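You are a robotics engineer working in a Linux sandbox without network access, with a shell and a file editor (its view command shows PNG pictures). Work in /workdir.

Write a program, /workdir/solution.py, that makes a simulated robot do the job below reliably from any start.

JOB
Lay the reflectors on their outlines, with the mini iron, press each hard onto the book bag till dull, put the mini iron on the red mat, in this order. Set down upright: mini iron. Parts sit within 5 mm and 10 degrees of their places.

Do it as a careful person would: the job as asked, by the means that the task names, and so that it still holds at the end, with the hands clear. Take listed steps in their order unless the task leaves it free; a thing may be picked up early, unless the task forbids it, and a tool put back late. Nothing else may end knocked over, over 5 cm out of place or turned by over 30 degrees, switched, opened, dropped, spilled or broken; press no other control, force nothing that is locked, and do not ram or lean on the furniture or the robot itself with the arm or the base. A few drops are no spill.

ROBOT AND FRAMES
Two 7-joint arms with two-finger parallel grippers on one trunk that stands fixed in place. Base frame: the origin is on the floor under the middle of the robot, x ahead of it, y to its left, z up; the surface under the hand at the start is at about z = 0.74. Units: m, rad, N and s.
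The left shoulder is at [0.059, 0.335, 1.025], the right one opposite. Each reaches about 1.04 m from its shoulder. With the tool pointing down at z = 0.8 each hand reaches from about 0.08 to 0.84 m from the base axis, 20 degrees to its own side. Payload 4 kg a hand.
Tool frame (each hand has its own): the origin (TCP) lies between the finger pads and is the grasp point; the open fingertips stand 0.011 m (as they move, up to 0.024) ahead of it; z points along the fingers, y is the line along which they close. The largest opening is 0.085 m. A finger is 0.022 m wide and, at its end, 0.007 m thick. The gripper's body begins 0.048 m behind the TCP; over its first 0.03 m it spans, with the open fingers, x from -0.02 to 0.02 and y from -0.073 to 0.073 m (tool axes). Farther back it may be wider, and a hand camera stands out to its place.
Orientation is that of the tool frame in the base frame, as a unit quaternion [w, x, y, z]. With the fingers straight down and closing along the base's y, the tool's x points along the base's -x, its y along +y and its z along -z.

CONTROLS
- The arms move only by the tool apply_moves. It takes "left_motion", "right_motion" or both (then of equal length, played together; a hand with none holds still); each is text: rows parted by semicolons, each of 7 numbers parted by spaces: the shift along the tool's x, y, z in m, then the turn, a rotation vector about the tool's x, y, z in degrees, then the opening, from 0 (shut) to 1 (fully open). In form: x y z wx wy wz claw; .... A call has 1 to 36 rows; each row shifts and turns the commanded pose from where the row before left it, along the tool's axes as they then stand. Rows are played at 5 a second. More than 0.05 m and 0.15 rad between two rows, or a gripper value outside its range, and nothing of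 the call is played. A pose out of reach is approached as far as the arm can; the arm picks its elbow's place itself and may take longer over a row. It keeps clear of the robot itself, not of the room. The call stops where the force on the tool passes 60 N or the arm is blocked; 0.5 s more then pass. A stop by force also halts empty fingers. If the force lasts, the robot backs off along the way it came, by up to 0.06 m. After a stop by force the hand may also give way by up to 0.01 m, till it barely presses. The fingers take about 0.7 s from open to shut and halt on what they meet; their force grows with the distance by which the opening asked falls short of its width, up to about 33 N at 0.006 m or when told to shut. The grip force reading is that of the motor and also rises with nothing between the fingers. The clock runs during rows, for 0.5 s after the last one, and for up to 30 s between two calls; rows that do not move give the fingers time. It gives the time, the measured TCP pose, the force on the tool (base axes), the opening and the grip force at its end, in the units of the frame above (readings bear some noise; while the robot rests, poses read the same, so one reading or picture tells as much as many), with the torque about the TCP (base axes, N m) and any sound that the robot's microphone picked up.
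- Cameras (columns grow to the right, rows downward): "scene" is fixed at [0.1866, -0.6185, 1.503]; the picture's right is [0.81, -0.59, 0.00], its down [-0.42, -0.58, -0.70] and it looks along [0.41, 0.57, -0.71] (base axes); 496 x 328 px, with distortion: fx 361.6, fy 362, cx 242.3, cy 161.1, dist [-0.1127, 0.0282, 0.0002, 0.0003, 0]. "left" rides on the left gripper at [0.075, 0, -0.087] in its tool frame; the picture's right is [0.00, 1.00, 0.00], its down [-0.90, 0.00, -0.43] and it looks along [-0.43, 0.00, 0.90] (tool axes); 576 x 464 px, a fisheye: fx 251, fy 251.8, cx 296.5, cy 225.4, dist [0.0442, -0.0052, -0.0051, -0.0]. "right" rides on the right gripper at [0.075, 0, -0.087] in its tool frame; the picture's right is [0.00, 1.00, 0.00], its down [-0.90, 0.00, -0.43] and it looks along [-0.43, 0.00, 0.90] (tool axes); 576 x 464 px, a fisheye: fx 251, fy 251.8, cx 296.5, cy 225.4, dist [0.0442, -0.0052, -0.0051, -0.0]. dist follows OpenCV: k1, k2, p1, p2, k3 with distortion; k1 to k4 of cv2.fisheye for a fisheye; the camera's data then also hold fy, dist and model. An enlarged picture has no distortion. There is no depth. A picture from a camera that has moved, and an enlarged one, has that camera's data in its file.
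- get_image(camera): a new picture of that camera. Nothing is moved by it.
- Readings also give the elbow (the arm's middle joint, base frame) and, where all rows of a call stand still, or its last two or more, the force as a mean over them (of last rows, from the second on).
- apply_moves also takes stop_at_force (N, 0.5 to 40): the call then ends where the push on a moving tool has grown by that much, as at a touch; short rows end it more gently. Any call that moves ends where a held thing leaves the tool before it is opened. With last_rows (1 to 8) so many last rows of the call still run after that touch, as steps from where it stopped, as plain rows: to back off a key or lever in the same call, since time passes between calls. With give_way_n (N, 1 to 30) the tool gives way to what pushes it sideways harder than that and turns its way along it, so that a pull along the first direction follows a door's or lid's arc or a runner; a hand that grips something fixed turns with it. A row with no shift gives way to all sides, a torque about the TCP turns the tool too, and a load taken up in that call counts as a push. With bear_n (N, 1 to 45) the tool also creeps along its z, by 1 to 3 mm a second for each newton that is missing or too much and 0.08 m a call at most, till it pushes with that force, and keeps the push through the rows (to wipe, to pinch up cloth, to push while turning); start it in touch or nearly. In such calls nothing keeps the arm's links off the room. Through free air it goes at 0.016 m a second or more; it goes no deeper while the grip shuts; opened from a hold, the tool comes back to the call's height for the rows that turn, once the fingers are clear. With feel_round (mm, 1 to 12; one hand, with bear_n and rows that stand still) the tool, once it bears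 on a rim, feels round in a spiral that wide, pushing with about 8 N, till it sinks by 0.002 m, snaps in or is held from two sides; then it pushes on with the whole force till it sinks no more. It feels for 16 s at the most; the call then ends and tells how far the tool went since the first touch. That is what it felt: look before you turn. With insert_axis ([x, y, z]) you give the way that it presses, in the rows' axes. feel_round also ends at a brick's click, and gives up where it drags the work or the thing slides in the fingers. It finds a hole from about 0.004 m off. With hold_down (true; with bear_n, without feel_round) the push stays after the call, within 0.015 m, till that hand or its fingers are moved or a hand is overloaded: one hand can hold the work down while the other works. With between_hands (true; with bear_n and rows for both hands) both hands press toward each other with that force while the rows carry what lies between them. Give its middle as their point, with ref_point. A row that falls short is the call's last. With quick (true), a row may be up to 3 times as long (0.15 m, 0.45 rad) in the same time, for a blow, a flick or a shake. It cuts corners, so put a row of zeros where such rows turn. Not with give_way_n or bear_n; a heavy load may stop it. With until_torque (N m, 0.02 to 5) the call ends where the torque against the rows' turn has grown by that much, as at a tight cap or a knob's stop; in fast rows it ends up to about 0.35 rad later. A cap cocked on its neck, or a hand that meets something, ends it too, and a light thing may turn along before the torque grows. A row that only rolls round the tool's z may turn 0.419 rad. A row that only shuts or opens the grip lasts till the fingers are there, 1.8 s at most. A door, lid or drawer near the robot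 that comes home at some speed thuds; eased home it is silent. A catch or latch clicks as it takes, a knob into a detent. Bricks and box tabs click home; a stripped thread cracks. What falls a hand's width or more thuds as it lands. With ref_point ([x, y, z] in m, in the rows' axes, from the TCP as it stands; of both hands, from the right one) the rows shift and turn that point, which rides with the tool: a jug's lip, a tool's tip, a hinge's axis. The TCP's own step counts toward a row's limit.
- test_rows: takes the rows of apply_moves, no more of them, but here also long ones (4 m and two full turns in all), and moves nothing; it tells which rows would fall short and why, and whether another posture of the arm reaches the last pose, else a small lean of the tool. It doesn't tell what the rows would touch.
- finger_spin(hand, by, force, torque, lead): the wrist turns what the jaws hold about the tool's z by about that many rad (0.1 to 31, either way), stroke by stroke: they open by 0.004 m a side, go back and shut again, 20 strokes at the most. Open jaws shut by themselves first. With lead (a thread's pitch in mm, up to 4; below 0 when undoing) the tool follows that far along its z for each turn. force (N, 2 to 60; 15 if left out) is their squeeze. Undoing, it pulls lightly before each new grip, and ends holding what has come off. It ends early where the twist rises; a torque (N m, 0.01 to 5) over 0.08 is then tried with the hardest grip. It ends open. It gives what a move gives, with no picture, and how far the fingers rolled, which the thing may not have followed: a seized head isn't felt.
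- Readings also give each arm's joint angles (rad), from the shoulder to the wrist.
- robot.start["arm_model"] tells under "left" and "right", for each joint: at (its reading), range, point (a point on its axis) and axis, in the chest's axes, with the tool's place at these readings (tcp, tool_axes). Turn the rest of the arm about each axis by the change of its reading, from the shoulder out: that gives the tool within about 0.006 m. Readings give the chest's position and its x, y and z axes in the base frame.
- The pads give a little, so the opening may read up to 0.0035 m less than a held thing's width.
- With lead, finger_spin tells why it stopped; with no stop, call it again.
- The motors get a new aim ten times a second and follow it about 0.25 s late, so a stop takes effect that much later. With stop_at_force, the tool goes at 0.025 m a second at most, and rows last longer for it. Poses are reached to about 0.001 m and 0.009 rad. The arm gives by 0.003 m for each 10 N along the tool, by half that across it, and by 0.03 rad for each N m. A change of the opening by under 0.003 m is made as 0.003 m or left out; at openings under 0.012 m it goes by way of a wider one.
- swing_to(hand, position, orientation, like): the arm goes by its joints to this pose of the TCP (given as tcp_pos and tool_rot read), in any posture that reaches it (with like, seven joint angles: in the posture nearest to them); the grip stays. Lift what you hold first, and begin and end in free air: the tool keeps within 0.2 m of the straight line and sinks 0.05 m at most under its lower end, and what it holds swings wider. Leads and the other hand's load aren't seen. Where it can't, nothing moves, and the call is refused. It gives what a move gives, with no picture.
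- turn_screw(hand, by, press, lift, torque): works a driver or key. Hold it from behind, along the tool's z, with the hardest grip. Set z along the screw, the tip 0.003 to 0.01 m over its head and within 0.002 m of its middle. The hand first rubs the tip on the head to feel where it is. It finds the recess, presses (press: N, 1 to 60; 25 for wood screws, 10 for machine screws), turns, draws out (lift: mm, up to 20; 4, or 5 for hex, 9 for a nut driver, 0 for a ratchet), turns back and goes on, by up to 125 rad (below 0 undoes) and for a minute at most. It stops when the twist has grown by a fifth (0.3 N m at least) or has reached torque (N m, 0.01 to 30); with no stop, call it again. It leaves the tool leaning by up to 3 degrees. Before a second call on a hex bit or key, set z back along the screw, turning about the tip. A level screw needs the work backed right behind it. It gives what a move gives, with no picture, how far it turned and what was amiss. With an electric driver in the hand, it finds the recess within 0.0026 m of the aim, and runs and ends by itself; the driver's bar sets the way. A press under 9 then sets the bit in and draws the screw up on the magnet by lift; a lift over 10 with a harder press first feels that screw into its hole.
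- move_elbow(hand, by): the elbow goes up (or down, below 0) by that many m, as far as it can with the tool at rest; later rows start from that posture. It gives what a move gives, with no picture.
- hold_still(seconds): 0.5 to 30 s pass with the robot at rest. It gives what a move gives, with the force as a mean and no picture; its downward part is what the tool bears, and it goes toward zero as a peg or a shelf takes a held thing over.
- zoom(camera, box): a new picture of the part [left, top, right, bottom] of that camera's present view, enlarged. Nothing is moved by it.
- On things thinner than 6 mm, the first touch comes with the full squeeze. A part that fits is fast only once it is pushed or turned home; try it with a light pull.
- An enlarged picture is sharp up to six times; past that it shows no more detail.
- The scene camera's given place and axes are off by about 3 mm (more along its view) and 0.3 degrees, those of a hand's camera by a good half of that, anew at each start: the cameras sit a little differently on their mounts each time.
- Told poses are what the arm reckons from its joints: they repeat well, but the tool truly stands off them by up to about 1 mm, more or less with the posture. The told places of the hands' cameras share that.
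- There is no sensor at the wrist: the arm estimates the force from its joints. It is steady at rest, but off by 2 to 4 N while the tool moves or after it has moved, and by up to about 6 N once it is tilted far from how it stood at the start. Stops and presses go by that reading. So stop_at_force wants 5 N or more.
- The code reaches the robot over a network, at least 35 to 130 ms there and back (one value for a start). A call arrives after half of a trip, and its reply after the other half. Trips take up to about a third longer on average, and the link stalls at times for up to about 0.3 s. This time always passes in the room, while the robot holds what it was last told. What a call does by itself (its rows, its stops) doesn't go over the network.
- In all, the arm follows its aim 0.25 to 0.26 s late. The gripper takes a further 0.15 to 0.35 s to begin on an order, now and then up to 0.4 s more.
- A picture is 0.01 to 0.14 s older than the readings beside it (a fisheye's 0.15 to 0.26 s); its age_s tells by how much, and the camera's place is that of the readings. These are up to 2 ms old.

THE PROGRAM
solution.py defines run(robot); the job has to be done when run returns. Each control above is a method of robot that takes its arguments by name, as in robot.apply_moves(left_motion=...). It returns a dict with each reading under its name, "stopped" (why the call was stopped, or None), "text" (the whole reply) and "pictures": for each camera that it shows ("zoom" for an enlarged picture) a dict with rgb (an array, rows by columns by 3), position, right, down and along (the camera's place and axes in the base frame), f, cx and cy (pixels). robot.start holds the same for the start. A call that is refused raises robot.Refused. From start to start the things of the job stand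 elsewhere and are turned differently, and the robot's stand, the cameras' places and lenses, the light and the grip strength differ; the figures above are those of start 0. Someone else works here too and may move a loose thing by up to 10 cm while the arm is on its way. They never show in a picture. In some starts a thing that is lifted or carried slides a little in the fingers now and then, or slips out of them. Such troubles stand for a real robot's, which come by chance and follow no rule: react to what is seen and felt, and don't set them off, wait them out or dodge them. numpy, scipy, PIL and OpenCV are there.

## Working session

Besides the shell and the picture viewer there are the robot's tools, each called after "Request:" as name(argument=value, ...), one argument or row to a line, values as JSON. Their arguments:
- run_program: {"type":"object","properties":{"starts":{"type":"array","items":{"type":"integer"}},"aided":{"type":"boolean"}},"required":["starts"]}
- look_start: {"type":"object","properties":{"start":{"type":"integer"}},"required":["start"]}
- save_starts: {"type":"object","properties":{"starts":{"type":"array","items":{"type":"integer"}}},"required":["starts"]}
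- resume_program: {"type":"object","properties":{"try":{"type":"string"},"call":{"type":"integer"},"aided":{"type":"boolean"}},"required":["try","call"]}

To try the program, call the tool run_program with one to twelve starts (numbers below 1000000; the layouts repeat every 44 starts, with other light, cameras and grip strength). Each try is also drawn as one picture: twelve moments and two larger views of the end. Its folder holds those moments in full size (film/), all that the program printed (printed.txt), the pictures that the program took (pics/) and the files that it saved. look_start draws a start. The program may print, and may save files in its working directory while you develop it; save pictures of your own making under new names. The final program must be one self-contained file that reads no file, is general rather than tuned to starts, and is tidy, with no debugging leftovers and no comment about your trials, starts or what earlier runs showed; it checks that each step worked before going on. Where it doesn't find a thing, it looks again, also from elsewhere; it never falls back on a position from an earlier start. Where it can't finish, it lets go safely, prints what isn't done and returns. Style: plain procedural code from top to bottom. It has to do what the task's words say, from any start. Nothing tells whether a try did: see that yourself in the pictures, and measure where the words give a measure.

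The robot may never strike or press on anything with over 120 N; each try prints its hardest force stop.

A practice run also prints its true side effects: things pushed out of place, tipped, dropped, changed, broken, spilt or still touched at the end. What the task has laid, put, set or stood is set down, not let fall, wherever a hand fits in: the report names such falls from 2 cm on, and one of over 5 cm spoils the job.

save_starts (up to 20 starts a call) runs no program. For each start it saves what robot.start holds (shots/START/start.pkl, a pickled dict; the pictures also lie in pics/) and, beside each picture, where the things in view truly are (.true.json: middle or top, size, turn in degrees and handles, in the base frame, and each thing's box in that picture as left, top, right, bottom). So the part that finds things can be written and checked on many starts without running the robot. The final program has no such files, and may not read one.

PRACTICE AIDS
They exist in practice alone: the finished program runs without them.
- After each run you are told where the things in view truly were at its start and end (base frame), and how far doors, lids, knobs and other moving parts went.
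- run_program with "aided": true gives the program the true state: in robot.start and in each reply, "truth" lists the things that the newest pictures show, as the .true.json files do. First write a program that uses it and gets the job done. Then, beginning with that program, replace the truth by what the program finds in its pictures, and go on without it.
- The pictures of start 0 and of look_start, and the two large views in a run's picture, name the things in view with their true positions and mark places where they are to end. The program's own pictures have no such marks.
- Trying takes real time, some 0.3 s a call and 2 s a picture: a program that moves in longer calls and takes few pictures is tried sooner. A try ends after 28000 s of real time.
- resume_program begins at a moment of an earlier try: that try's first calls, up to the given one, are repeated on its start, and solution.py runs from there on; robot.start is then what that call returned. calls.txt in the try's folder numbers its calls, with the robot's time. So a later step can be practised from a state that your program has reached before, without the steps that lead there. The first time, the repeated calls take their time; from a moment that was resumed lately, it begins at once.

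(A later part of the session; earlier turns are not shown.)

```bash
cd /workdir; ls; ls dev runs; cat dev/lib1.py; cat dev/vis0.py; cat dev/mont.py
```

```text
dev
pics
runs
shots
solution.py
start0
dev:
a.png
lib0.py
lib1.py
m_left_0.png
m_left_1.png
m_left_2.png
m_right_0.png
m_right_1.png
m_right_2.png
m_scene_0.png
m_scene_1.png
m_scene_2.png
mont.py
summ.py
t1.py
vis0.py

runs:
002_start1
005_start8
006_start1
007_start1
008_start1
009_start1
010_start0
010_start17
011_start17
012_start17
013_start12
013_start16
013_start2
013_start20
013_start3
013_start4
013_start5
013_start6
013_start7
013_start9
import numpy as np, cv2, json
from scipy.spatial.transform import Rotation as Rot
np.set_printoptions(precision=4,suppress=True,linewidth=200)
S={};AIM={};LOG=open('log.txt','w')
UP=np.array([0,0,1.])
def log(*a): print(*a,file=LOG,flush=True)
def note(r):
    S.update({k:v for k,v in r.items() if k!='pictures'}); return r
def pose(h):
    q=S[h+'_tool_rot']
    return np.array(S[h+'_tcp_pos'],float),Rot.from_quat([q[1],q[2],q[3],q[0]]).as_matrix()
def unit(a): return np.array([np.cos(np.radians(a)),np.sin(np.radians(a)),0])
def axes(a,t):
    t=np.radians(t);x=unit(a)*np.cos(t)+UP*np.sin(t);z=unit(a)*np.sin(t)-UP*np.cos(t)
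    return np.column_stack([x,np.cross(z,x),z])
def tip(w): return 0.011+np.sqrt(0.05715**2-(0.0376-(0.085-w)/2)**2)-0.04304
def txt(rows): return ';'.join(' '.join(f'{v:.6f}' for v in r) for r in rows)
def extra(r): return [l for l in r['text'].split('\n') if not l.startswith(('left','right','chest','time','stopped'))]
def send(robot,h,rows,**kw):
    r=note(robot.apply_moves(**{h+'_motion':txt(rows)},**kw));return r
def move(robot,h,p,a,t,w,still=0,step=0.04,sync=True,**kw):
    p=np.array(p,float);p0,a0,t0=AIM[h]
    n=max(1,int(np.ceil(max(np.linalg.norm(p-p0)/step,np.hypot(a-a0,t-t0)/7.5))))
    rows=[];Rc=axes(a0,t0)
    for i in range(1,n+1):
        Rn=axes(a0+(a-a0)*i/n,t0+(t-t0)*i/n)
        rows.append([*(Rc.T@(p-p0)/n),*Rot.from_matrix(Rc.T@Rn).as_rotvec(degrees=True),min(1,w/0.085)]);Rc=Rn
    rows+=[[0,0,0,0,0,0,min(1,w/0.085)]]*still
    for i in range(0,len(rows),36):
        r=send(robot,h,rows[i:i+36],**kw)
        if r['stopped']: break
    q,Q=pose(h);AIM[h]=(p,a,t)
    if r['stopped']:
        d=p-p0;s=np.clip((q-p0)@d/max(d@d,1e-12),0,1)
        AIM[h]=(p0+s*d,a0+(a-a0)*s,t0+(t-t0)*s)
    elif sync and np.linalg.norm(q-p)>0.003: AIM[h]=(q,a,t)
    log(f"t={r['time']} {h} got {q} err {(1000*(q-p)).round(1)} rot {Rot.from_matrix(Q@axes(a,t).T).as_rotvec(degrees=True).round(1)} o {S[h+'_opening']} ff {S[h+'_finger_force']} F {S[h+'_force']} q {np.round(S[h+'_joint angles'],1)} {(r['stopped'] or '')[:70]}",extra(r))
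    return r
def swing(robot,h,p,a,t,like):
    q=Rot.from_matrix(axes(a,t)).as_quat()
    r=note(robot.swing_to(hand=h,position=[float(v) for v in p],orientation=[float(v) for v in (q[3],q[0],q[1],q[2])],like=like))
    AIM[h]=(np.array(p,float),a,t);log('swing',r['time'],S[h+'_tcp_pos'],S[h+'_joint angles'],r['stopped'],extra(r))
def resync(h):
    p,R=pose(h);AIM[h]=(p,float(np.round(np.degrees(np.arctan2(R[1,0],R[0,0])))),float(np.round(np.degrees(np.arcsin(R[2,0])))))
def truth(name): return [t for t in S['truth'] if t['name']==name and 'centre' in t]
def show(name): log('   ',name,[(t['centre'],t['yaw'],t['tilt'],t['foot_top_z']) for t in truth(name)])
def zoom(robot,c,box): return note(robot.zoom(camera=c,box=box))
SH={'left':np.array([0.06,0.332,1.025]),'right':np.array([0.06,-0.332,1.025])}
def wrist(h,p,a,t): return np.linalg.norm(p-0.3095*axes(a,t)[:,2]-SH[h])
import numpy as np, cv2, json
def load(p):
    d=json.load(open(p[:-4]+'.json')); d={k:(np.array(v) if isinstance(v,list) else v) for k,v in d.items()}
    d['rgb']=cv2.imread(p)[...,::-1].copy(); return d
def project(c,P):
    d=P-c['position']; x=d@c['right'];y=d@c['down'];z=d@c['along']
    if c.get('model')=='fisheye':
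        r=np.hypot(x,y)+1e-12;th=np.arctan2(r,z);k=c['dist']
        td=th*(1+k[0]*th**2+k[1]*th**4+k[2]*th**6+k[3]*th**8);a=x/r*td;b=y/r*td
    else:
        a=x/z;b=y/z
        if 'dist' in c:
            k=c['dist'];r2=a*a+b*b;s=1+k[0]*r2+k[1]*r2**2;a,b=a*s,b*s
    return np.stack([c['cx']+c['f']*a,c['cy']+c.get('fy',c['f'])*b],-1)
def rect(c,x0,x1,y0,y1,z,res):
    X,Y=np.meshgrid(np.arange(x0,x1,res),np.arange(y0,y1,res),indexing='ij')
    uv=project(c,np.stack([X,Y,np.full_like(X,z)],-1)).astype(np.float32)
    return cv2.remap(c['rgb'],uv[...,0],uv[...,1],cv2.INTER_CUBIC)
def grid(im,x0,y0,res,step=0.01):
    im=im.copy()
    for x in np.arange(np.ceil(x0/step)*step,x0+im.shape[0]*res,step):
        r=int(round((x-x0)/res));cv2.line(im,(0,r),(im.shape[1],r),(255,255,0),1) if False else None
        for y in np.arange(np.ceil(y0/step)*step,y0+im.shape[1]*res,step):
            cv2.circle(im,(int(round((y-y0)/res)),r),1,(255,0,0),-1)
        cv2.putText(im,f'{x:.2f}',(0,r),0,0.35,(255,255,0),1)
    for y in np.arange(np.ceil(y0/step/2)*step*2,y0+im.shape[1]*res,2*step):
        cv2.putText(im,f'{y:.2f}',(int((y-y0)/res)-10,10),0,0.35,(255,255,0),1)
    return im
import sys,cv2,numpy as np
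# usage: mont.py out cols width files...
out=sys.argv[1];cols=int(sys.argv[2]);w=int(sys.argv[3]);fs=sys.argv[4:]
ims=[cv2.imread(f) for f in fs]
ims=[cv2.resize(i,(w,int(round(i.shape[0]*w/i.shape[1]))),interpolation=cv2.INTER_CUBIC if i.shape[1]<w else cv2.INTER_AREA) for i in ims]
for i,f in zip(ims,fs): cv2.putText(i,f.split('/')[-1][:-4],(3,14),0,0.5,(0,255,255),1)
rows=[]
for r in range(0,len(ims),cols):
    g=ims[r:r+cols];h=max(i.shape[0] for i in g)
    row=np.zeros((h,w*cols,3),np.uint8)
    for k,i in enumerate(g): row[:i.shape[0],k*w:k*w+w]=i
    rows.append(row)
cv2.imwrite(out,np.vstack(rows))
```

```bash
cd /workdir; python - <<'E'
s=open('solution.py').read()
l=open('dev/lib1.py').read()
print(s[len(l):] if s.startswith(l) else s)
E
```

```text
W={'chevron':0.056,'dot':0.038,'bar':0.032}
PICS=[]
def tcp_for(c,a,t,w,depth):
    R=axes(a,t);h=depth+0.001
    off=0.011 if t==0 else 0.5*min(0.022,h/np.tan(np.radians(t)))-0.5*h*np.tan(np.radians(t))
    corner=c-depth*UP-off*unit(a)
    return corner-tip(w)*R[:,2]+0.011*R[:,0]
def shot(robot,h,box,tag,**kw):
    r=zoom(robot,h,box) if box else note(robot.get_image(camera=h))
    p=dict(r['pictures']['zoom' if box else h]);p.update(tag=tag,hand=h,truth=r['truth'],tcp=pose(h),opening=S[h+'_opening'],**kw);PICS.append(p)
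def run(robot):
    import pickle
    try: work(robot)
    finally: pickle.dump(PICS,open('pics.pkl','wb'))
def work(robot):
    note(robot.start)
    park={'left':[0.42,0.38,0.98],'right':[0.42,-0.38,0.98]}
    b=np.array(truth('book bag')[0]['centre'])
    swing(robot,'right',park['right'],90,0,[-0.5,0.3,-0.4,1.6,0.2,1.2,1.3])
    swing(robot,'left',[0.5,0.3,1.0],-90,0,[-0.3,0.3,-0.4,1.6,0.2,1.2,1.3])
    move(robot,'left',[b[0]-0.04,b[1]+0.3,0.95],-90,0,0.085,still=1);shot(robot,'left',None,'survey')
    move(robot,'left',[b[0]-0.04,b[1]+0.08,0.95],-90,15,0.085,still=1);shot(robot,'left',[150,40,440,330],'bag')
    def free(k):
        b=np.array(truth('book bag')[0]['centre'])
        return [t for t in truth('reflective '+k) if min(np.linalg.norm(np.array(t['centre'][:2])-g) for g in goals(k))>0.006]
    def goals(k):
        B=truth('book bag')[0];b=np.array(B['centre'][:2]);u=unit(B['yaw']+90)[:2];v=unit(B['yaw']+180)[:2]
        return [b+x*u+y*v for x,y in {'chevron':[(0.01,d) for d in(0.055,0,-0.055)],'dot':[(0.01,d) for d in(0.115,-0.115)],'bar':[(-0.07,d) for d in(0.095,0,-0.095)]}[k]]
    seen={}
    def watch(tag):
        for n in('book bag','mini iron','red mat','reflector board','reflective chevron','reflective dot','reflective bar'):
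            now=[(t['centre'],t['yaw'],t['tilt']) for t in truth(n)]
            if n in seen and len(now)==len(seen[n]):
                for x,y in zip(seen[n],now):
                    if np.linalg.norm(np.subtract(x[0],y[0]))>0.003: log('CHANGE',tag,n,x,'->',y)
            if now: seen[n]=now
    watch('start')
    for k in W:
        for gi in range(len(goals(k))):
          for attempt in range(2):
            if not free(k): break
            P=max(free(k),key=lambda t:t['centre'][1]);c=np.array([*P['centre'][:2],P['foot_top_z'][0]])
            w=W[k];g=np.array([*goals(k)[gi],0.765]);best=None;dy=P['yaw']+90;by=truth('book bag')[0]['yaw']+90
            for t in range(0,36,5):
                for h,sg in(('left',-1),('right',1)):
                    if k=='chevron': a0=90*sg+dy;a1=90*sg+by;c1=c+0.01*unit(90+dy);g1=g+0.01*unit(90+by)
                    if k=='dot': a0=a1=90*sg;c1=c;g1=g
                    if k=='bar': a0=(dy+90)%180-90;a1=90*sg+by;c1=c-0.026*unit(a0);g1=g-0.026*unit(a1)
                    p0=tcp_for(c1,a0,t,w,0.003);p1=tcp_for(g1,a1,t,w,0.003)
                    if best is None and max(wrist(h,p0+0.05*UP,a0,t),wrist(h,p1+0.04*UP,a1,t))<0.718: best=(h,a0,a1,t,p0,p1)
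            h,a0,a1,t,p0,p1=best;log('=====',k,best)
            o='right' if h=='left' else 'left'
            if np.linalg.norm(AIM[o][0]-park[o])>0.01: move(robot,o,park[o],AIM[o][1],0,0.085)
            move(robot,h,p0+0.11*UP-0.05*unit(a0),a0,t,0.085,still=1);shot(robot,h,[166,40,426,300],'over',kind=k);watch('over')
            move(robot,h,p0+0.028*UP,a0,t,w+0.014,still=1);shot(robot,h,[206,150,386,330],'hover',kind=k);watch('hover')
            if min(np.linalg.norm(np.array(x['centre'][:2])-c[:2]) for x in truth('reflective '+k))>0.004: continue
            move(robot,h,p0,a0,t,w+0.014,step=0.004,stop_at_force=5)
            send(robot,h,[[0,0,0,0,0,0,(w+d)/0.085] for d in (0.008,0.004,0.0,-0.004,-0.008,-0.008)]);watch('grip')
            move(robot,h,p0+0.035*UP,a0,t,0,step=0.015);seen.pop('reflective '+k)
            move(robot,h,p1+0.02*UP-0.03*unit(a1),a1,t,0,still=1);shot(robot,h,[196,130,396,330],'held',kind=k);show('reflective '+k)
            if S[h+'_opening']<0.02: log('LOST');move(robot,h,AIM[h][0]+0.05*UP,AIM[h][1],t,0.085);continue
            move(robot,h,p1+0.012*UP,a1,t,0)
            move(robot,h,p1-0.005*UP,a1,t,0,step=0.004,stop_at_force=5);show('reflective '+k)
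            if gi==0: shot(robot,h,[196,150,396,350],'down',kind=k)
            move(robot,h,AIM[h][0],a1,t,w+0.012,still=2)
            move(robot,h,p1+0.03*UP,a1,t,w+0.012)
            move(robot,h,p1+0.09*UP-0.05*unit(a1),a1,t,0.085,still=1);shot(robot,h,[186,50,406,270],'check',kind=k);seen.pop('reflective '+k,0);watch('check')
            d=min((np.array(x['centre'])-g for x in truth('reflective '+k)),key=np.linalg.norm);log('OFF',k,h,t,d*1000)
            break
    move(robot,'left',park['left'],-90,0,0.085)
    h='right';t=15
    def at(xy,z,a):
        R=axes(a,t);return np.array([*xy,z+0.0315])-tip(0.0275)*R[:,2]+0.011*R[:,0]
    for i in range(3):
        I=truth('mini iron')[0];a=I['yaw'];p=at(I['handles'][0][:2],I['foot_top_z'][0],a)
        move(robot,h,p+0.17*UP-0.04*unit(a),a,t,0.085,still=1);shot(robot,h,[146,30,446,330],'iron over');watch('iron over')
        move(robot,h,p+0.07*UP,a,t,0.06,still=1);shot(robot,h,[176,100,416,340],'iron hover');watch('iron hover')
        if np.linalg.norm(np.subtract(I['centre'],truth('mini iron')[0]['centre']))<0.003: break
    move(robot,h,p+0.01*UP,a,t,0.05,step=0.02)
    move(robot,h,p-0.01*UP,a,t,0.04,step=0.004,stop_at_force=5)
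    move(robot,h,AIM[h][0]+0.0005*UP,a,t,0,still=3)
    move(robot,h,p+0.035*UP,a,t,0,step=0.02,still=1);show('mini iron');shot(robot,h,None,'iron held')
    seen.pop('mini iron')
    for k in('dot','bar','chevron'):
        for g in goals(k):
            best=min((a for a in ([90] if k=='bar' else range(0,91,15))),key=lambda a:max(0.70,wrist(h,at(g,0.79,a),a,t)))
            q=at(g,0.7674,best);a=best
            move(robot,h,q+0.02*UP,a,t,0,still=1);log('IRON',g,a,truth('mini iron')[0]['centre'],truth('mini iron')[0]['yaw'],truth('mini iron')[0]['tilt'])
            shot(robot,h,None,'press',kind=k)
            if S[h+'_opening']<0.02: log('LOST IRON');return
            move(robot,h,q-0.01*UP,a,t,0,step=0.004,stop_at_force=6)
            send(robot,h,[[0]*7]*34,bear_n=28,insert_axis=[float(v) for v in axes(a,t).T@-UP]);log('bear',S[h+'_tcp_pos'],S[h+'_force'],S['stopped'])
            AIM[h]=(AIM[h][0]-0.0003*28*UP,a,t)
            move(robot,h,q+0.025*UP,a,t,0,step=0.02);seen.pop('mini iron',0);watch('press')
    a=0;m=truth('red mat')[0]['centre'];p=at([m[0]-0.016,m[1]],0.754,a)
    move(robot,h,p+0.04*UP,a,t,0,still=1)
    move(robot,'left',[b[0]-0.04,b[1]+0.16,0.95],-90,15,0.085,still=1);shot(robot,'left',[150,20,440,310],'dull')
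    move(robot,h,p-0.01*UP,a,t,0,step=0.004,stop_at_force=7)
    move(robot,h,AIM[h][0],a,t,0.06,still=2)
    move(robot,h,p+0.1*UP,a,t,0.06)
```

```bash
cd /workdir; for s in 2 3 4 5 6 7 9 12 16 20; do echo "#### $s"; grep -E "CHANGE|LOST|OFF" runs/013_start$s/log.txt | cut -c1-170; done
```

```text
#### 2
OFF chevron left 0 [0. 0. 1.]
OFF chevron left 0 [0. 0. 1.]
OFF chevron left 0 [0. 0. 1.]
OFF dot left 0 [1. 1. 1.]
OFF dot left 0 [0. 1. 1.]
OFF bar left 0 [1. 1. 1.]
OFF bar left 0 [ 0. -1.  1.]
OFF bar left 0 [1. 1. 1.]
#### 3
OFF chevron left 0 [0. 1. 1.]
OFF chevron left 0 [ 0. -1.  1.]
OFF chevron left 5 [0. 0. 1.]
OFF dot left 0 [-1.  0.  1.]
OFF dot right 0 [0. 0. 1.]
OFF bar left 0 [ 0. -2.  1.]
CHANGE grip reflective bar ([0.697, 0.215, 0.757], -90.0, 0) -> ([0.697, 0.212, 0.757], -90.0, 0)
OFF bar left 0 [-1. -3.  1.]
CHANGE grip reflective bar ([0.697, 0.147, 0.757], -90.0, 0) -> ([0.697, 0.144, 0.757], -91.0, 0)
OFF bar left 0 [-2. -3.  1.]
#### 4
OFF chevron left 0 [0. 0. 1.]
OFF chevron left 5 [-1.  1.  1.]
OFF chevron right 0 [1. 0. 1.]
OFF dot left 0 [0. 1. 1.]
OFF dot right 0 [1. 1. 1.]
OFF bar left 0 [0. 0. 1.]
OFF bar left 0 [-1. -1.  1.]
OFF bar left 5 [ 0. -1.  1.]
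CHANGE press reflective chevron ([0.614, -0.075, 0.766], -90.0, 0) -> ([0.635, 0.046, 0.753], -63.0, 0)
CHANGE press reflective chevron ([0.613, -0.129, 0.766], -90.0, 0) -> ([0.645, 0.034, 0.762], -64.0, 24)
CHANGE press reflective dot ([0.614, -0.014, 0.766], -90.0, 0) -> ([0.623, 0.045, 0.75], -86.0, 0)
CHANGE press reflective dot ([0.615, -0.244, 0.766], -94.0, 0) -> ([0.617, -0.232, 0.766], -99.0, 0)
CHANGE press reflective chevron ([0.615, -0.184, 0.766], -90.0, 0) -> ([0.618, -0.297, 0.761], -84.0, 23)
CHANGE press reflective dot ([0.617, -0.232, 0.766], -99.0, 0) -> ([0.617, -0.313, 0.75], -97.0, 0)
CHANGE press reflective bar ([0.535, -0.035, 0.766], 180.0, 0) -> ([0.496, 0.006, 0.766], 159.0, 0)
CHANGE press reflective bar ([0.535, -0.131, 0.766], 180.0, 0) -> ([0.488, -0.098, 0.766], 180.0, 0)
CHANGE press reflective bar ([0.488, -0.098, 0.766], 180.0, 0) -> ([0.484, -0.1, 0.766], -180.0, 0)
CHANGE press reflective bar ([0.533, -0.224, 0.766], -176.0, 0) -> ([0.532, -0.315, 0.759], 180.0, 13)
CHANGE press reflective bar ([0.532, -0.315, 0.759], 180.0, 13) -> ([0.532, -0.318, 0.759], 180.0, 12)
#### 5
OFF chevron left 0 [0. 0. 1.]
OFF chevron left 0 [0. 0. 1.]
OFF chevron left 0 [ 0. -1.  1.]
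OFF dot left 0 [ 0. -1.  1.]
OFF dot right 5 [0. 0. 1.]
OFF bar left 0 [ 0. -2.  1.]
OFF bar left 0 [-1. -2.  1.]
OFF bar left 0 [-1. -3.  1.]
#### 6
OFF chevron left 0 [ 0. -1.  1.]
OFF chevron left 0 [0. 0. 1.]
OFF chevron left 0 [ 0. -0.  1.]
OFF dot left 0 [0. 0. 1.]
OFF dot right 5 [0. 1. 1.]
OFF bar left 0 [ 0. -1.  1.]
OFF bar left 0 [-1. -2.  1.]
OFF bar left 0 [-1. -2.  1.]
#### 7
OFF chevron left 0 [0. 0. 1.]
OFF chevron left 0 [-5.  0.  1.]
OFF chevron left 5 [1. 0. 1.]
OFF dot left 0 [0. 0. 1.]
OFF dot right 0 [ 0. -2.  1.]
OFF bar left 0 [0. 0. 1.]
OFF bar left 0 [ 1. -2.  1.]
OFF bar left 0 [ 1. -1.  1.]
LOST IRON
#### 9
OFF chevron left 0 [1. 0. 1.]
OFF chevron left 0 [0. 0. 1.]
OFF chevron left 0 [-1.  0.  1.]
OFF dot left 0 [0. 0. 1.]
OFF dot left 10 [0. 0. 1.]
OFF bar left 0 [-1. -1.  1.]
OFF bar left 0 [-0. -1.  1.]
OFF bar left 0 [-1. -1.  1.]
#### 12
OFF chevron left 0 [1. 0. 1.]
OFF chevron left 0 [ 0. -1.  1.]
OFF chevron left 0 [ 0. -1.  1.]
OFF dot left 0 [0. 0. 1.]
OFF dot left 5 [0. 1. 1.]
OFF bar left 0 [-0. -1.  1.]
OFF bar left 0 [-0. -1.  1.]
OFF bar left 0 [-0. -2.  1.]
#### 16
OFF chevron left 0 [0. 0. 1.]
OFF chevron left 10 [0. 1. 1.]
OFF chevron left 15 [0. 0. 1.]
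OFF dot left 0 [0. 0. 1.]
LOST
CHANGE grip reflective dot ([0.573, 0.17, 0.757], -90.0, 0) -> ([0.579, 0.17, 0.762], -91.0, 41)
LOST
OFF bar left 0 [1. 1. 1.]
OFF bar left 0 [-0. -1.  1.]
OFF bar left 5 [-1. -1.  1.]
#### 20
OFF chevron left 5 [0. 0. 1.]
OFF chevron left 15 [-1.  0.  1.]
OFF chevron right 10 [-1.  0.  1.]
OFF dot left 0 [ 0. -1.  1.]
OFF dot right 0 [1. 0. 1.]
OFF bar left 0 [-1.  1.  1.]
OFF bar left 0 [-1.  0.  1.]
OFF bar left 10 [-1.  0.  1.]
```

```bash
cd /workdir; grep -n "" runs/013_start4/log.txt | sed -n '/iron\|IRON/,$p' | cut -c1-230 | head -70
```

```text
128:    mini iron [([0.59, -0.42, 0.827], 0.0, 0, [0.789, 0.865])]
129:t=212.7 right got [ 0.6183 -0.0153  0.8452] err [-0.  -0.3 -0.1] rot [-0.1  0.4  0.1] o 0.0281 ff 40.6 F [-2.0, 1.6, 0.6] q [ 0.6  0.8  0.   1.3  0.2  0.8 -0.7]  []
130:IRON [ 0.614 -0.015] 0 [0.633, -0.015, 0.803] 0.0 0
131:t=213.9 right got [ 0.6184 -0.0153  0.8451] err [ 0.1 -0.3 29.8] rot [-0.1  0.3  0.1] o 0.0281 ff 40.6 F [-0.6, 0.9, 0.8] q [ 0.6  0.8  0.   1.3  0.2  0.8 -0.7] stopped in row 3 (right hand): the force on the tool changed by a
132:bear [0.6205, -0.0137, 0.8449] [-7.7, -4.0, 28.6] None
133:t=222.2 right got [ 0.6205 -0.0138  0.8449] err [ 2.2  1.2 -5.4] rot [ 0.2 -0.9 -0.1] o 0.0281 ff 40.8 F [-0.4, -0.2, 8.6] q [ 0.6  0.8  0.   1.3  0.2  0.8 -0.7]  []
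134:CHANGE press reflective chevron ([0.614, -0.075, 0.766], -90.0, 0) -> ([0.635, 0.046, 0.753], -63.0, 0)
135:CHANGE press reflective chevron ([0.613, -0.129, 0.766], -90.0, 0) -> ([0.645, 0.034, 0.762], -64.0, 24)
136:CHANGE press reflective dot ([0.614, -0.014, 0.766], -90.0, 0) -> ([0.623, 0.045, 0.75], -86.0, 0)
137:CHANGE press reflective dot ([0.615, -0.244, 0.766], -94.0, 0) -> ([0.617, -0.232, 0.766], -99.0, 0)
138:t=224.2 right got [ 0.6199 -0.244   0.8446] err [ 1.6  1.  -0.7] rot [ 0.1 -1.1  0.2] o 0.0281 ff 40.6 F [0.5, 2.5, 12.6] q [ 0.1  0.7 -0.1  1.7  0.2  0.5 -0.3]  []
139:IRON [ 0.614 -0.245] 0 [0.635, -0.244, 0.803] 0.0 0
140:t=225.5 right got [ 0.6196 -0.2444  0.8446] err [ 1.3  0.6 29.3] rot [ 0.1 -1.1  0.1] o 0.0281 ff 40.9 F [-2.1, -0.1, 2.6] q [ 0.1  0.7 -0.1  1.7  0.2  0.5 -0.3] stopped in row 3 (right hand): the force on the tool changed by 
141:bear [0.6228, -0.2437, 0.8443] [-9.3, -0.6, 26.0] None
142:t=233.8 right got [ 0.6223 -0.2438  0.8443] err [ 4.   1.2 -6. ] rot [ 0.1 -2.   0.2] o 0.0281 ff 41.0 F [-0.7, 1.6, 7.7] q [ 0.1  0.7 -0.1  1.7  0.2  0.5 -0.3]  []
143:CHANGE press reflective chevron ([0.615, -0.184, 0.766], -90.0, 0) -> ([0.618, -0.297, 0.761], -84.0, 23)
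144:CHANGE press reflective dot ([0.617, -0.232, 0.766], -99.0, 0) -> ([0.617, -0.313, 0.75], -97.0, 0)
145:t=237.0 right got [ 0.5369 -0.0306  0.8451] err [ 0.9 -0.9 -0.2] rot [ 0.8 -1.1 -0.1] o 0.0281 ff 40.7 F [1.5, -2.1, 10.3] q [ 0.   0.8 -0.7  1.5  0.4  0.8  0.8]  []
146:IRON [ 0.536 -0.034] 90 [0.538, -0.017, 0.804] 90.0 1
147:t=238.4 right got [ 0.5371 -0.031   0.8446] err [ 1.1 -1.3 29.3] rot [ 0.8 -0.9 -0. ] o 0.0281 ff 41.1 F [-0.9, -1.7, 0.4] q [ 0.   0.8 -0.7  1.5  0.4  0.8  0.8] stopped in row 3 (right hand): the force on the tool changed by 
148:bear [0.5393, -0.0296, 0.8441] [-6.0, -4.2, 28.4] None
149:t=246.7 right got [ 0.5389 -0.0301  0.8441] err [ 2.9 -0.4 -6.2] rot [ 1.  -1.1  0. ] o 0.0281 ff 40.5 F [-1.3, 2.1, 6.9] q [ 0.   0.8 -0.7  1.5  0.4  0.8  0.8]  []
150:CHANGE press reflective bar ([0.535, -0.035, 0.766], 180.0, 0) -> ([0.496, 0.006, 0.766], 159.0, 0)
151:CHANGE press reflective bar ([0.535, -0.131, 0.766], 180.0, 0) -> ([0.488, -0.098, 0.766], 180.0, 0)
152:t=248.1 right got [ 0.5348 -0.1242  0.8445] err [-1.2  0.5 -0.8] rot [ 1.  -1.  -0.2] o 0.0281 ff 40.6 F [0.4, 3.3, 5.9] q [-0.2  0.8 -0.8  1.7  0.4  0.8  0.9]  []
153:IRON [ 0.536 -0.129] 90 [0.536, -0.11, 0.803] 90.0 0
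154:t=249.3 right got [ 0.5347 -0.1253  0.8442] err [-1.3 -0.6 28.9] rot [ 0.8 -1.  -0. ] o 0.0281 ff 40.9 F [-1.4, 0.8, 0.6] q [-0.2  0.8 -0.8  1.7  0.4  0.8  1. ] stopped in row 2 (right hand): the force on the tool changed by a
155:bear [0.5356, -0.1247, 0.8438] [-4.4, -2.7, 26.5] None
156:t=257.6 right got [ 0.5346 -0.1253  0.844 ] err [-1.4 -0.6 -6.3] rot [ 0.8 -1.1 -0.1] o 0.0281 ff 40.9 F [0.0, -1.6, 2.8] q [-0.2  0.8 -0.8  1.7  0.4  0.8  1. ]  []
157:CHANGE press reflective bar ([0.488, -0.098, 0.766], 180.0, 0) -> ([0.484, -0.1, 0.766], -180.0, 0)
158:t=259.8 right got [ 0.5349 -0.2184  0.8438] err [-1.1  1.3 -1.5] rot [ 0.9 -1.  -0. ] o 0.0281 ff 40.9 F [-0.6, -0.4, -1.6] q [-0.4  0.8 -0.8  1.7  0.4  0.8  1.1]  []
159:IRON [ 0.536 -0.224] 90 [0.535, -0.205, 0.803] 90.0 0
160:t=261.1 right got [ 0.5356 -0.2179  0.844 ] err [-0.4  1.8 28.7] rot [ 0.9 -1.  -0. ] o 0.0281 ff 40.5 F [0.1, -1.0, 1.3] q [-0.4  0.8 -0.8  1.7  0.4  0.8  1.1] stopped in row 3 (right hand): the force on the tool changed by a
161:bear [0.5364, -0.2173, 0.8436] [-6.1, -2.3, 26.0] None
162:t=269.3 right got [ 0.5346 -0.2176  0.8435] err [-1.4  2.1 -6.8] rot [ 0.9 -1.  -0. ] o 0.0281 ff 40.6 F [-0.9, -2.2, -1.0] q [-0.4  0.8 -0.8  1.7  0.4  0.8  1.1]  []
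163:CHANGE press reflective bar ([0.533, -0.224, 0.766], -176.0, 0) -> ([0.532, -0.315, 0.759], 180.0, 13)
164:t=273.3 right got [ 0.6214 -0.074   0.8495] err [ 0.1 -1.   4.2] rot [ 0.5 -1.  -0.1] o 0.0281 ff 41.0 F [-0.6, 0.6, -4.5] q [ 0.5  0.7  0.   1.5  0.2  0.7 -0.6]  []
165:IRON [ 0.617 -0.073] 0 [0.636, -0.074, 0.809] 0.0 2
166:t=274.9 right got [ 0.6216 -0.0745  0.8438] err [ 0.3 -1.5 28.5] rot [ 0.4 -1.  -0.1] o 0.0281 ff 41.1 F [-1.3, -0.1, -1.1] q [ 0.5  0.8  0.   1.5  0.2  0.7 -0.6] stopped in row 4 (right hand): the force on the tool changed by
167:bear [0.624, -0.0726, 0.8429] [-8.7, -3.6, 23.3] None
168:t=283.1 right got [ 0.6236 -0.0729  0.843 ] err [ 2.3  0.1 -7.3] rot [ 0.4 -1.8 -0.1] o 0.0281 ff 40.7 F [-2.4, -0.8, 5.5] q [ 0.5  0.8  0.   1.5  0.2  0.7 -0.6]  []
169:CHANGE press reflective bar ([0.532, -0.315, 0.759], 180.0, 13) -> ([0.532, -0.318, 0.759], 180.0, 12)
170:t=284.4 right got [ 0.6191 -0.128   0.8431] err [-2.2  0.  -2.2] rot [ 0.6 -1.4  0.1] o 0.0281 ff 40.7 F [-1.5, 1.9, 1.7] q [ 0.4  0.7  0.   1.6  0.2  0.6 -0.5]  []
171:IRON [ 0.617 -0.128] 0 [0.634, -0.128, 0.803] 0.0 0
172:t=285.6 right got [ 0.6188 -0.1294  0.8431] err [-2.5 -1.4 27.8] rot [ 0.6 -1.3 -0.2] o 0.0281 ff 40.6 F [-0.8, 0.5, 1.0] q [ 0.4  0.7  0.   1.6  0.2  0.6 -0.5] stopped in row 2 (right hand): the force on the tool changed by a
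173:bear [0.6222, -0.1273, 0.8425] [-7.0, -3.4, 24.0] None
174:t=293.9 right got [ 0.6223 -0.1279  0.8428] err [ 1.   0.1 -7.5] rot [ 0.8 -2.1  0.1] o 0.0281 ff 40.5 F [-0.2, -0.2, 1.7] q [ 0.4  0.7  0.   1.6  0.2  0.6 -0.5]  []
175:t=295.1 right got [ 0.6202 -0.1831  0.8427] err [-1.1 -0.1 -2.6] rot [ 0.7 -1.9  0.1] o 0.0281 ff 41.3 F [0.5, 0.4, 2.4] q [ 0.3  0.7 -0.   1.7  0.1  0.5 -0.4]  []
176:IRON [ 0.617 -0.183] 0 [0.635, -0.183, 0.803] 0.0 0
177:t=296.4 right got [ 0.6196 -0.1834  0.8429] err [-1.7 -0.4 27.6] rot [ 0.7 -1.7 -0.1] o 0.0281 ff 41.2 F [-1.9, -0.1, 1.3] q [ 0.3  0.7 -0.   1.7  0.1  0.5 -0.4] stopped in row 3 (right hand): the force on the tool changed by 
178:bear [0.6234, -0.1826, 0.8423] [-6.6, -1.0, 22.2] None
179:t=304.7 right got [ 0.6213 -0.1834  0.8423] err [-0.  -0.4 -8. ] rot [ 0.6 -1.6 -0. ] o 0.0281 ff 41.0 F [0.1, 0.3, -0.4] q [ 0.3  0.7  0.   1.6  0.1  0.5 -0.4]  []
180:t=306.9 right got [ 0.5743 -0.4205  0.8467] err [-2.  -0.5 -5.2] rot [ 0.7 -0.9 -0.3] o 0.0281 ff 41.2 F [-0.7, 0.0, -3.4] q [-0.4  0.6 -0.2  1.8  0.1  0.5  0.1]  []
181:t=310.6 left got [0.5633 0.0303 0.9486] err [-0.7  0.3 -1.4] rot [-0.1 -0.2  0. ] o 0.0852 ff 0.1 F [-0.3, 0.7, -1.0] q [ 0.2  0.7 -0.4  1.3  0.1  1.1  1. ]  []
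182:t=312.7 right got [ 0.5753 -0.4199  0.8314] err [-1.   0.1 29.5] rot [ 0.5 -1.4 -0.2] o 0.0281 ff 41.2 F [-1.3, -1.8, -3.2] q [-0.3  0.6 -0.2  1.8  0.1  0.4  0.1] stopped in row 7 (right hand): the force on the tool changed by
183:t=314.3 right got [ 0.5761 -0.4205  0.8315] err [ 1.1 -0.2  0.1] rot [ 0.8 -1.  -0.1] o 0.0604 ff 0.1 F [-2.3, -1.3, 0.4] q [-0.3  0.6 -0.2  1.8  0.1  0.4  0.1]  []
184:t=315.7 right got [ 0.5759 -0.4209  0.912 ] err [-0.4 -0.9  0.1] rot [ 0.8 -1.  -0.1] o 0.0604 ff 0.0 F [-0.3, -1.7, 0.1] q [-0.4  0.5 -0.2  1.7  0.1  0.6  0.1]  []
```

```bash
cd /workdir; tail -22 runs/013_start7/log.txt | cut -c1-250; echo; grep -n -B14 -A3 "LOST" runs/013_start16/log.txt | cut -c1-250; ls runs/013_start4 runs/013_start4/film
```

```text
t=165.0 left got [0.6709 0.1462 0.7759] err [-0.1 -0.8 -1.1] rot [-0.3 -0.2 -0.1] o 0.0464 ff 0.1 F [-0.5, -0.5, -0.3] q [ 0.3  1.   0.   1.  -0.   1.1 -0.3]  []
t=168.3 left got [0.6701 0.1465 0.8117] err [-0.9 -0.5 -0.3] rot [-0.3 -0.2 -0.1] o 0.032 ff 32.0 F [-0.5, -0.1, -2.7] q [ 0.3  1.   0.   1.  -0.   1.1 -0.3]  []
t=171.5 left got [ 0.5339 -0.1202  0.8058] err [-0.1 -1.2 -0.2] rot [-0.3 -0.2  0.2] o 0.032 ff 32.2 F [-0.1, 0.2, -0.5] q [ 0.6  1.1 -0.3  0.9  0.3  1.2  0.7]  []
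    reflective bar [([0.534, 0.015, 0.766], -180.0, 0, [0.765, 0.767]), ([0.535, -0.082, 0.766], -180.0, 0, [0.765, 0.767]), ([0.534, -0.146, 0.787], -180.0, 0, [0.786, 0.789])]
t=172.6 left got [ 0.5349 -0.149   0.7985] err [0.9 0.  0.5] rot [-0.2 -0.1  0.2] o 0.032 ff 31.8 F [-1.0, -0.7, -1.9] q [ 0.7  1.1 -0.3  0.8  0.3  1.2  0.7]  []
t=174.3 left got [ 0.5346 -0.1501  0.7885] err [ 0.6 -1.1  7.5] rot [-0.2 -0.1  0.2] o 0.032 ff 31.7 F [-0.5, -0.3, -0.1] q [ 0.7  1.1 -0.3  0.8  0.3  1.2  0.7] stopped in row 5 (left hand): the force on the tool changed by as much []
    reflective bar [([0.534, 0.015, 0.766], -180.0, 0, [0.765, 0.767]), ([0.535, -0.082, 0.766], -180.0, 0, [0.765, 0.767]), ([0.535, -0.176, 0.77], -180.0, 0, [0.768, 0.771])]
t=176.0 left got [ 0.5346 -0.1502  0.7885] err [ 0.6 -1.2  0. ] rot [-0.2 -0.1  0.2] o 0.0435 ff 0.1 F [-0.4, -0.4, -0.6] q [ 0.7  1.1 -0.3  0.8  0.3  1.2  0.7]  []
t=176.9 left got [ 0.5346 -0.1498  0.8159] err [ 0.6 -0.8 -0.1] rot [-0.3 -0.2  0.2] o 0.0435 ff 0.1 F [-0.7, -0.5, -1.4] q [ 0.7  1.1 -0.3  0.8  0.3  1.3  0.7]  []
t=178.7 left got [ 0.5342 -0.0992  0.8755] err [ 0.2 -0.2 -0.5] rot [-0.2 -0.3  0.2] o 0.0851 ff 0.2 F [0.0, -0.5, -1.6] q [ 0.6  1.  -0.3  0.9  0.3  1.3  0.7]  []
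OFF bar left 0 [ 1. -1.  1.]
t=183.1 left got [0.4187 0.379  0.9767] err [-1.3 -1.  -3.3] rot [-0.2 -0.3  0.2] o 0.0851 ff 0.0 F [0.0, -1.4, -1.4] q [-0.4  0.2 -0.3  1.9  0.1  1.1  1.6]  []
t=186.5 right got [ 0.5343 -0.3704  0.9813] err [-0.  -0.4 -0.6] rot [ 0.1  0.1 -0.1] o 0.0851 ff 0.1 F [0.5, -1.7, 1.4] q [-0.3  0.3 -0.3  1.8  0.1  0.8  0. ]  []
t=188.1 right got [ 0.5736 -0.3703  0.8812] err [-0.7 -0.3 -0.7] rot [ 0.1  0.1 -0.1] o 0.0605 ff 0.1 F [0.2, -1.5, 0.9] q [-0.3  0.5 -0.2  1.8  0.2  0.6 -0.1]  []
t=189.7 right got [ 0.5738 -0.3699  0.8215] err [-0.5  0.1 -0.4] rot [ 0.1  0.1 -0.1] o 0.0506 ff 0.1 F [0.2, -0.8, 0.3] q [-0.2  0.6 -0.2  1.9  0.2  0.4 -0.1]  []
t=191.3 right got [ 0.5738 -0.3699  0.8106] err [-0.5  0.1  8.7] rot [ 0.1  0.1 -0.1] o 0.0403 ff 0.0 F [0.7, -0.2, 1.8] q [-0.2  0.6 -0.2  1.9  0.2  0.4 -0.1] stopped in row 5 (right hand): the force on the tool changed by as muc []
t=193.4 right got [ 0.5739 -0.3693  0.8119] err [-0.4  0.7  0.8] rot [ 0.  -0.1  0. ] o 0.0275 ff 32.8 F [0.6, 1.5, 4.0] q [-0.2  0.6 -0.2  1.9  0.2  0.4 -0.1]  []
t=194.6 right got [ 0.5735 -0.3703  0.8484] err [-0.8 -0.3  1.5] rot [ 0.  -0.1 -0.1] o 0.0282 ff 32.7 F [-0.8, 0.4, 3.5] q [-0.2  0.6 -0.2  1.8  0.2  0.5 -0.1]  []
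    mini iron [([0.592, -0.371, 0.792], 0.0, 0, [0.754, 0.83])]
t=196.9 right got [ 0.6003 -0.1233  0.8464] err [ -18.  -158.3    1.1] rot [ 0.  -0.1 -0.1] o 0.0 ff 24.5 F [-0.7, -1.0, 0.8] q [ 0.4  0.7 -0.   1.6  0.2  0.6 -0.6] stopped in row 7 (right hand): the held thing left the tool; the comma []
IRON [0.614 0.035] 0 [0.624, -0.254, 0.787] 9.0 0
LOST IRON

55-t=79.2 left got [0.6641 0.0351 0.7877] err [0.1 0.1 7.4] rot [ 0.2  0.  -0.1] o 0.0381 ff 37.2 F [0.3, -1.1, 1.3] q [ 0.4  1.1 -0.3  0.8  0.3  1.2  1. ] stopped in row 5 (left hand): the force on the tool changed by as much []
56-    reflective dot [([0.664, 0.035, 0.768], -90.0, 0, [0.767, 0.77]), ([0.572, 0.17, 0.757], -90.0, 0, [0.756, 0.758])]
57-t=80.8 left got [0.6641 0.0351 0.7877] err [0.1 0.1 0. ] rot [ 0.2  0.  -0.1] o 0.0503 ff 0.0 F [0.4, -1.1, 0.8] q [ 0.4  1.1 -0.3  0.8  0.3  1.2  1. ]  []
58-t=81.7 left got [0.6638 0.0349 0.8158] err [-0.2 -0.1  0.5] rot [ 0.1 -0.1 -0.1] o 0.0503 ff 0.1 F [-0.5, 0.7, -0.2] q [ 0.4  1.1 -0.3  0.8  0.3  1.3  1. ]  []
59-t=82.9 left got [0.6636 0.085  0.8758] err [-0.4  0.   0.5] rot [ 0.1 -0.1 -0.1] o 0.0851 ff 0.1 F [-0.6, -1.1, 0.1] q [ 0.3  1.  -0.3  0.8  0.2  1.3  1.1]  []
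60-OFF dot left 0 [0. 0. 1.]
61-===== dot ('right', 90, 90, 5, array([0.572 , 0.1681, 0.7772]), array([ 0.664 , -0.1969,  0.7862]))
62-t=86.2 left got [0.4203 0.38   0.9803] err [0.3 0.  0.3] rot [ 0.1 -0.1 -0.1] o 0.0851 ff 0.1 F [-0.1, -0.5, -1.5] q [-0.4  0.2 -0.3  1.8  0.1  1.1  1.6]  []
63-t=89.8 right got [0.5699 0.1197 0.8882] err [-2.1  1.6  1. ] rot [0.2 0.1 0.3] o 0.0851 ff 0.0 F [-3.4, -0.4, 0.2] q [ 0.5  1.  -0.5  0.7  0.4  1.4  0.7]  []
64-t=91.2 right got [0.5712 0.1699 0.8062] err [-0.8  1.8  1. ] rot [0.2 0.1 0.3] o 0.0525 ff 0.1 F [-2.2, 0.5, 0.0] q [ 0.6  1.2 -0.5  0.6  0.4  1.3  0.7]  []
65-t=93.4 right got [0.5713 0.1698 0.7785] err [-0.7  1.7  1.3] rot [0.2 0.2 0.2] o 0.0525 ff 0.1 F [-2.9, 1.5, 1.5] q [ 0.6  1.2 -0.5  0.6  0.4  1.3  0.7]  []
66-t=97.2 right got [0.5707 0.1697 0.8137] err [-1.3  1.6  1.5] rot [0.3 0.1 0.2] o 0.0 ff 27.1 F [-2.3, 1.5, -0.1] q [ 0.6  1.2 -0.5  0.6  0.4  1.3  0.7]  []
67-t=100.3 right got [ 0.6649 -0.2253  0.8061] err [ 0.9  1.6 -0.1] rot [0.3 0.1 0.1] o 0.0 ff 27.2 F [-1.3, 2.0, 0.9] q [-0.1  1.  -0.5  1.2  0.4  1.1  1.2]  []
68-    reflective dot [([0.664, 0.035, 0.766], -90.0, 0, [0.765, 0.767]), ([0.573, 0.17, 0.757], -90.0, 0, [0.756, 0.758])]
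69:LOST
70-t=101.8 right got [ 0.6646 -0.2252  0.8566] err [0.6 1.7 0.4] rot [ 0.2 -0.   0.2] o 0.0851 ff 0.1 F [-2.0, 0.8, 0.4] q [-0.1  0.9 -0.6  1.1  0.4  1.2  1.2]  []
71-===== dot ('right', 90, 90, 5, array([0.573 , 0.1681, 0.7772]), array([ 0.664 , -0.1969,  0.7862]))
72-t=104.5 right got [0.5725 0.1197 0.8895] err [-0.5  1.6  2.3] rot [0.2 0.2 0.2] o 0.0851 ff 0.0 F [-2.3, -0.3, 1.4] q [ 0.5  1.  -0.5  0.7  0.4  1.4  0.7]  []
73-t=106.1 right got [0.5725 0.1696 0.8071] err [-0.5  1.5  1.9] rot [0.1 0.1 0.2] o 0.0525 ff 0.0 F [-1.9, 0.9, -0.6] q [ 0.6  1.2 -0.5  0.6  0.4  1.3  0.7]  []
74-t=108.3 right got [0.5726 0.1701 0.7791] err [-0.4  2.   1.9] rot [0.1 0.1 0.2] o 0.0525 ff 0.0 F [-1.7, 0.2, -1.0] q [ 0.6  1.3 -0.5  0.6  0.4  1.3  0.7]  []
75-CHANGE grip reflective dot ([0.573, 0.17, 0.757], -90.0, 0) -> ([0.579, 0.17, 0.762], -91.0, 41)
76-t=111.4 right got [0.5718 0.17   0.8146] err [-1.2  1.9  2.4] rot [ 0.2 -0.   0.2] o 0.0 ff 30.6 F [-2.1, 0.4, -1.2] q [ 0.6  1.2 -0.5  0.6  0.4  1.3  0.7]  []
77-t=114.5 right got [ 0.6664 -0.2262  0.804 ] err [ 2.4  0.7 -2.2] rot [ 0.3 -0.   0.2] o 0.0 ff 31.4 F [-0.6, 0.6, -0.5] q [-0.1  1.  -0.6  1.1  0.4  1.1  1.2]  []
78-    reflective dot [([0.664, 0.035, 0.766], -90.0, 0, [0.765, 0.767]), ([0.578, 0.17, 0.757], -91.0, 0, [0.756, 0.758])]
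79:LOST
80-t=115.7 right got [ 0.6664 -0.2272  0.8546] err [ 0.  -1.   0.6] rot [ 0.2 -0.   0.1] o 0.0855 ff 0.1 F [-2.1, 0.2, -0.4] q [-0.1  1.  -0.6  1.1  0.4  1.2  1.2]  []
81-===== bar ('left', 0.0, -90.0, 0, array([0.721, 0.283, 0.777]), array([0.584, 0.041, 0.786]))
82-t=118.0 right got [ 0.4203 -0.3817  0.9799] err [ 0.3 -1.7 -0.1] rot [ 0.2 -0.1  0.3] o 0.0851 ff 0.1 F [-1.0, -0.1, 0.5] q [-0.7  0.3 -0.7  1.8  0.2  1.1  1.5]  []
runs/013_start4:
calls.txt
film
film.png
log.txt
pics
pics.pkl
printed.txt
solution.py

runs/013_start4/film:
00_0s.png
01_21s.png
02_44s.png
03_63s.png
04_82s.png
05_100s.png
06_126s.png
07_151s.png
08_179s.png
09_213s.png
10_273s.png
11_316s.png
```

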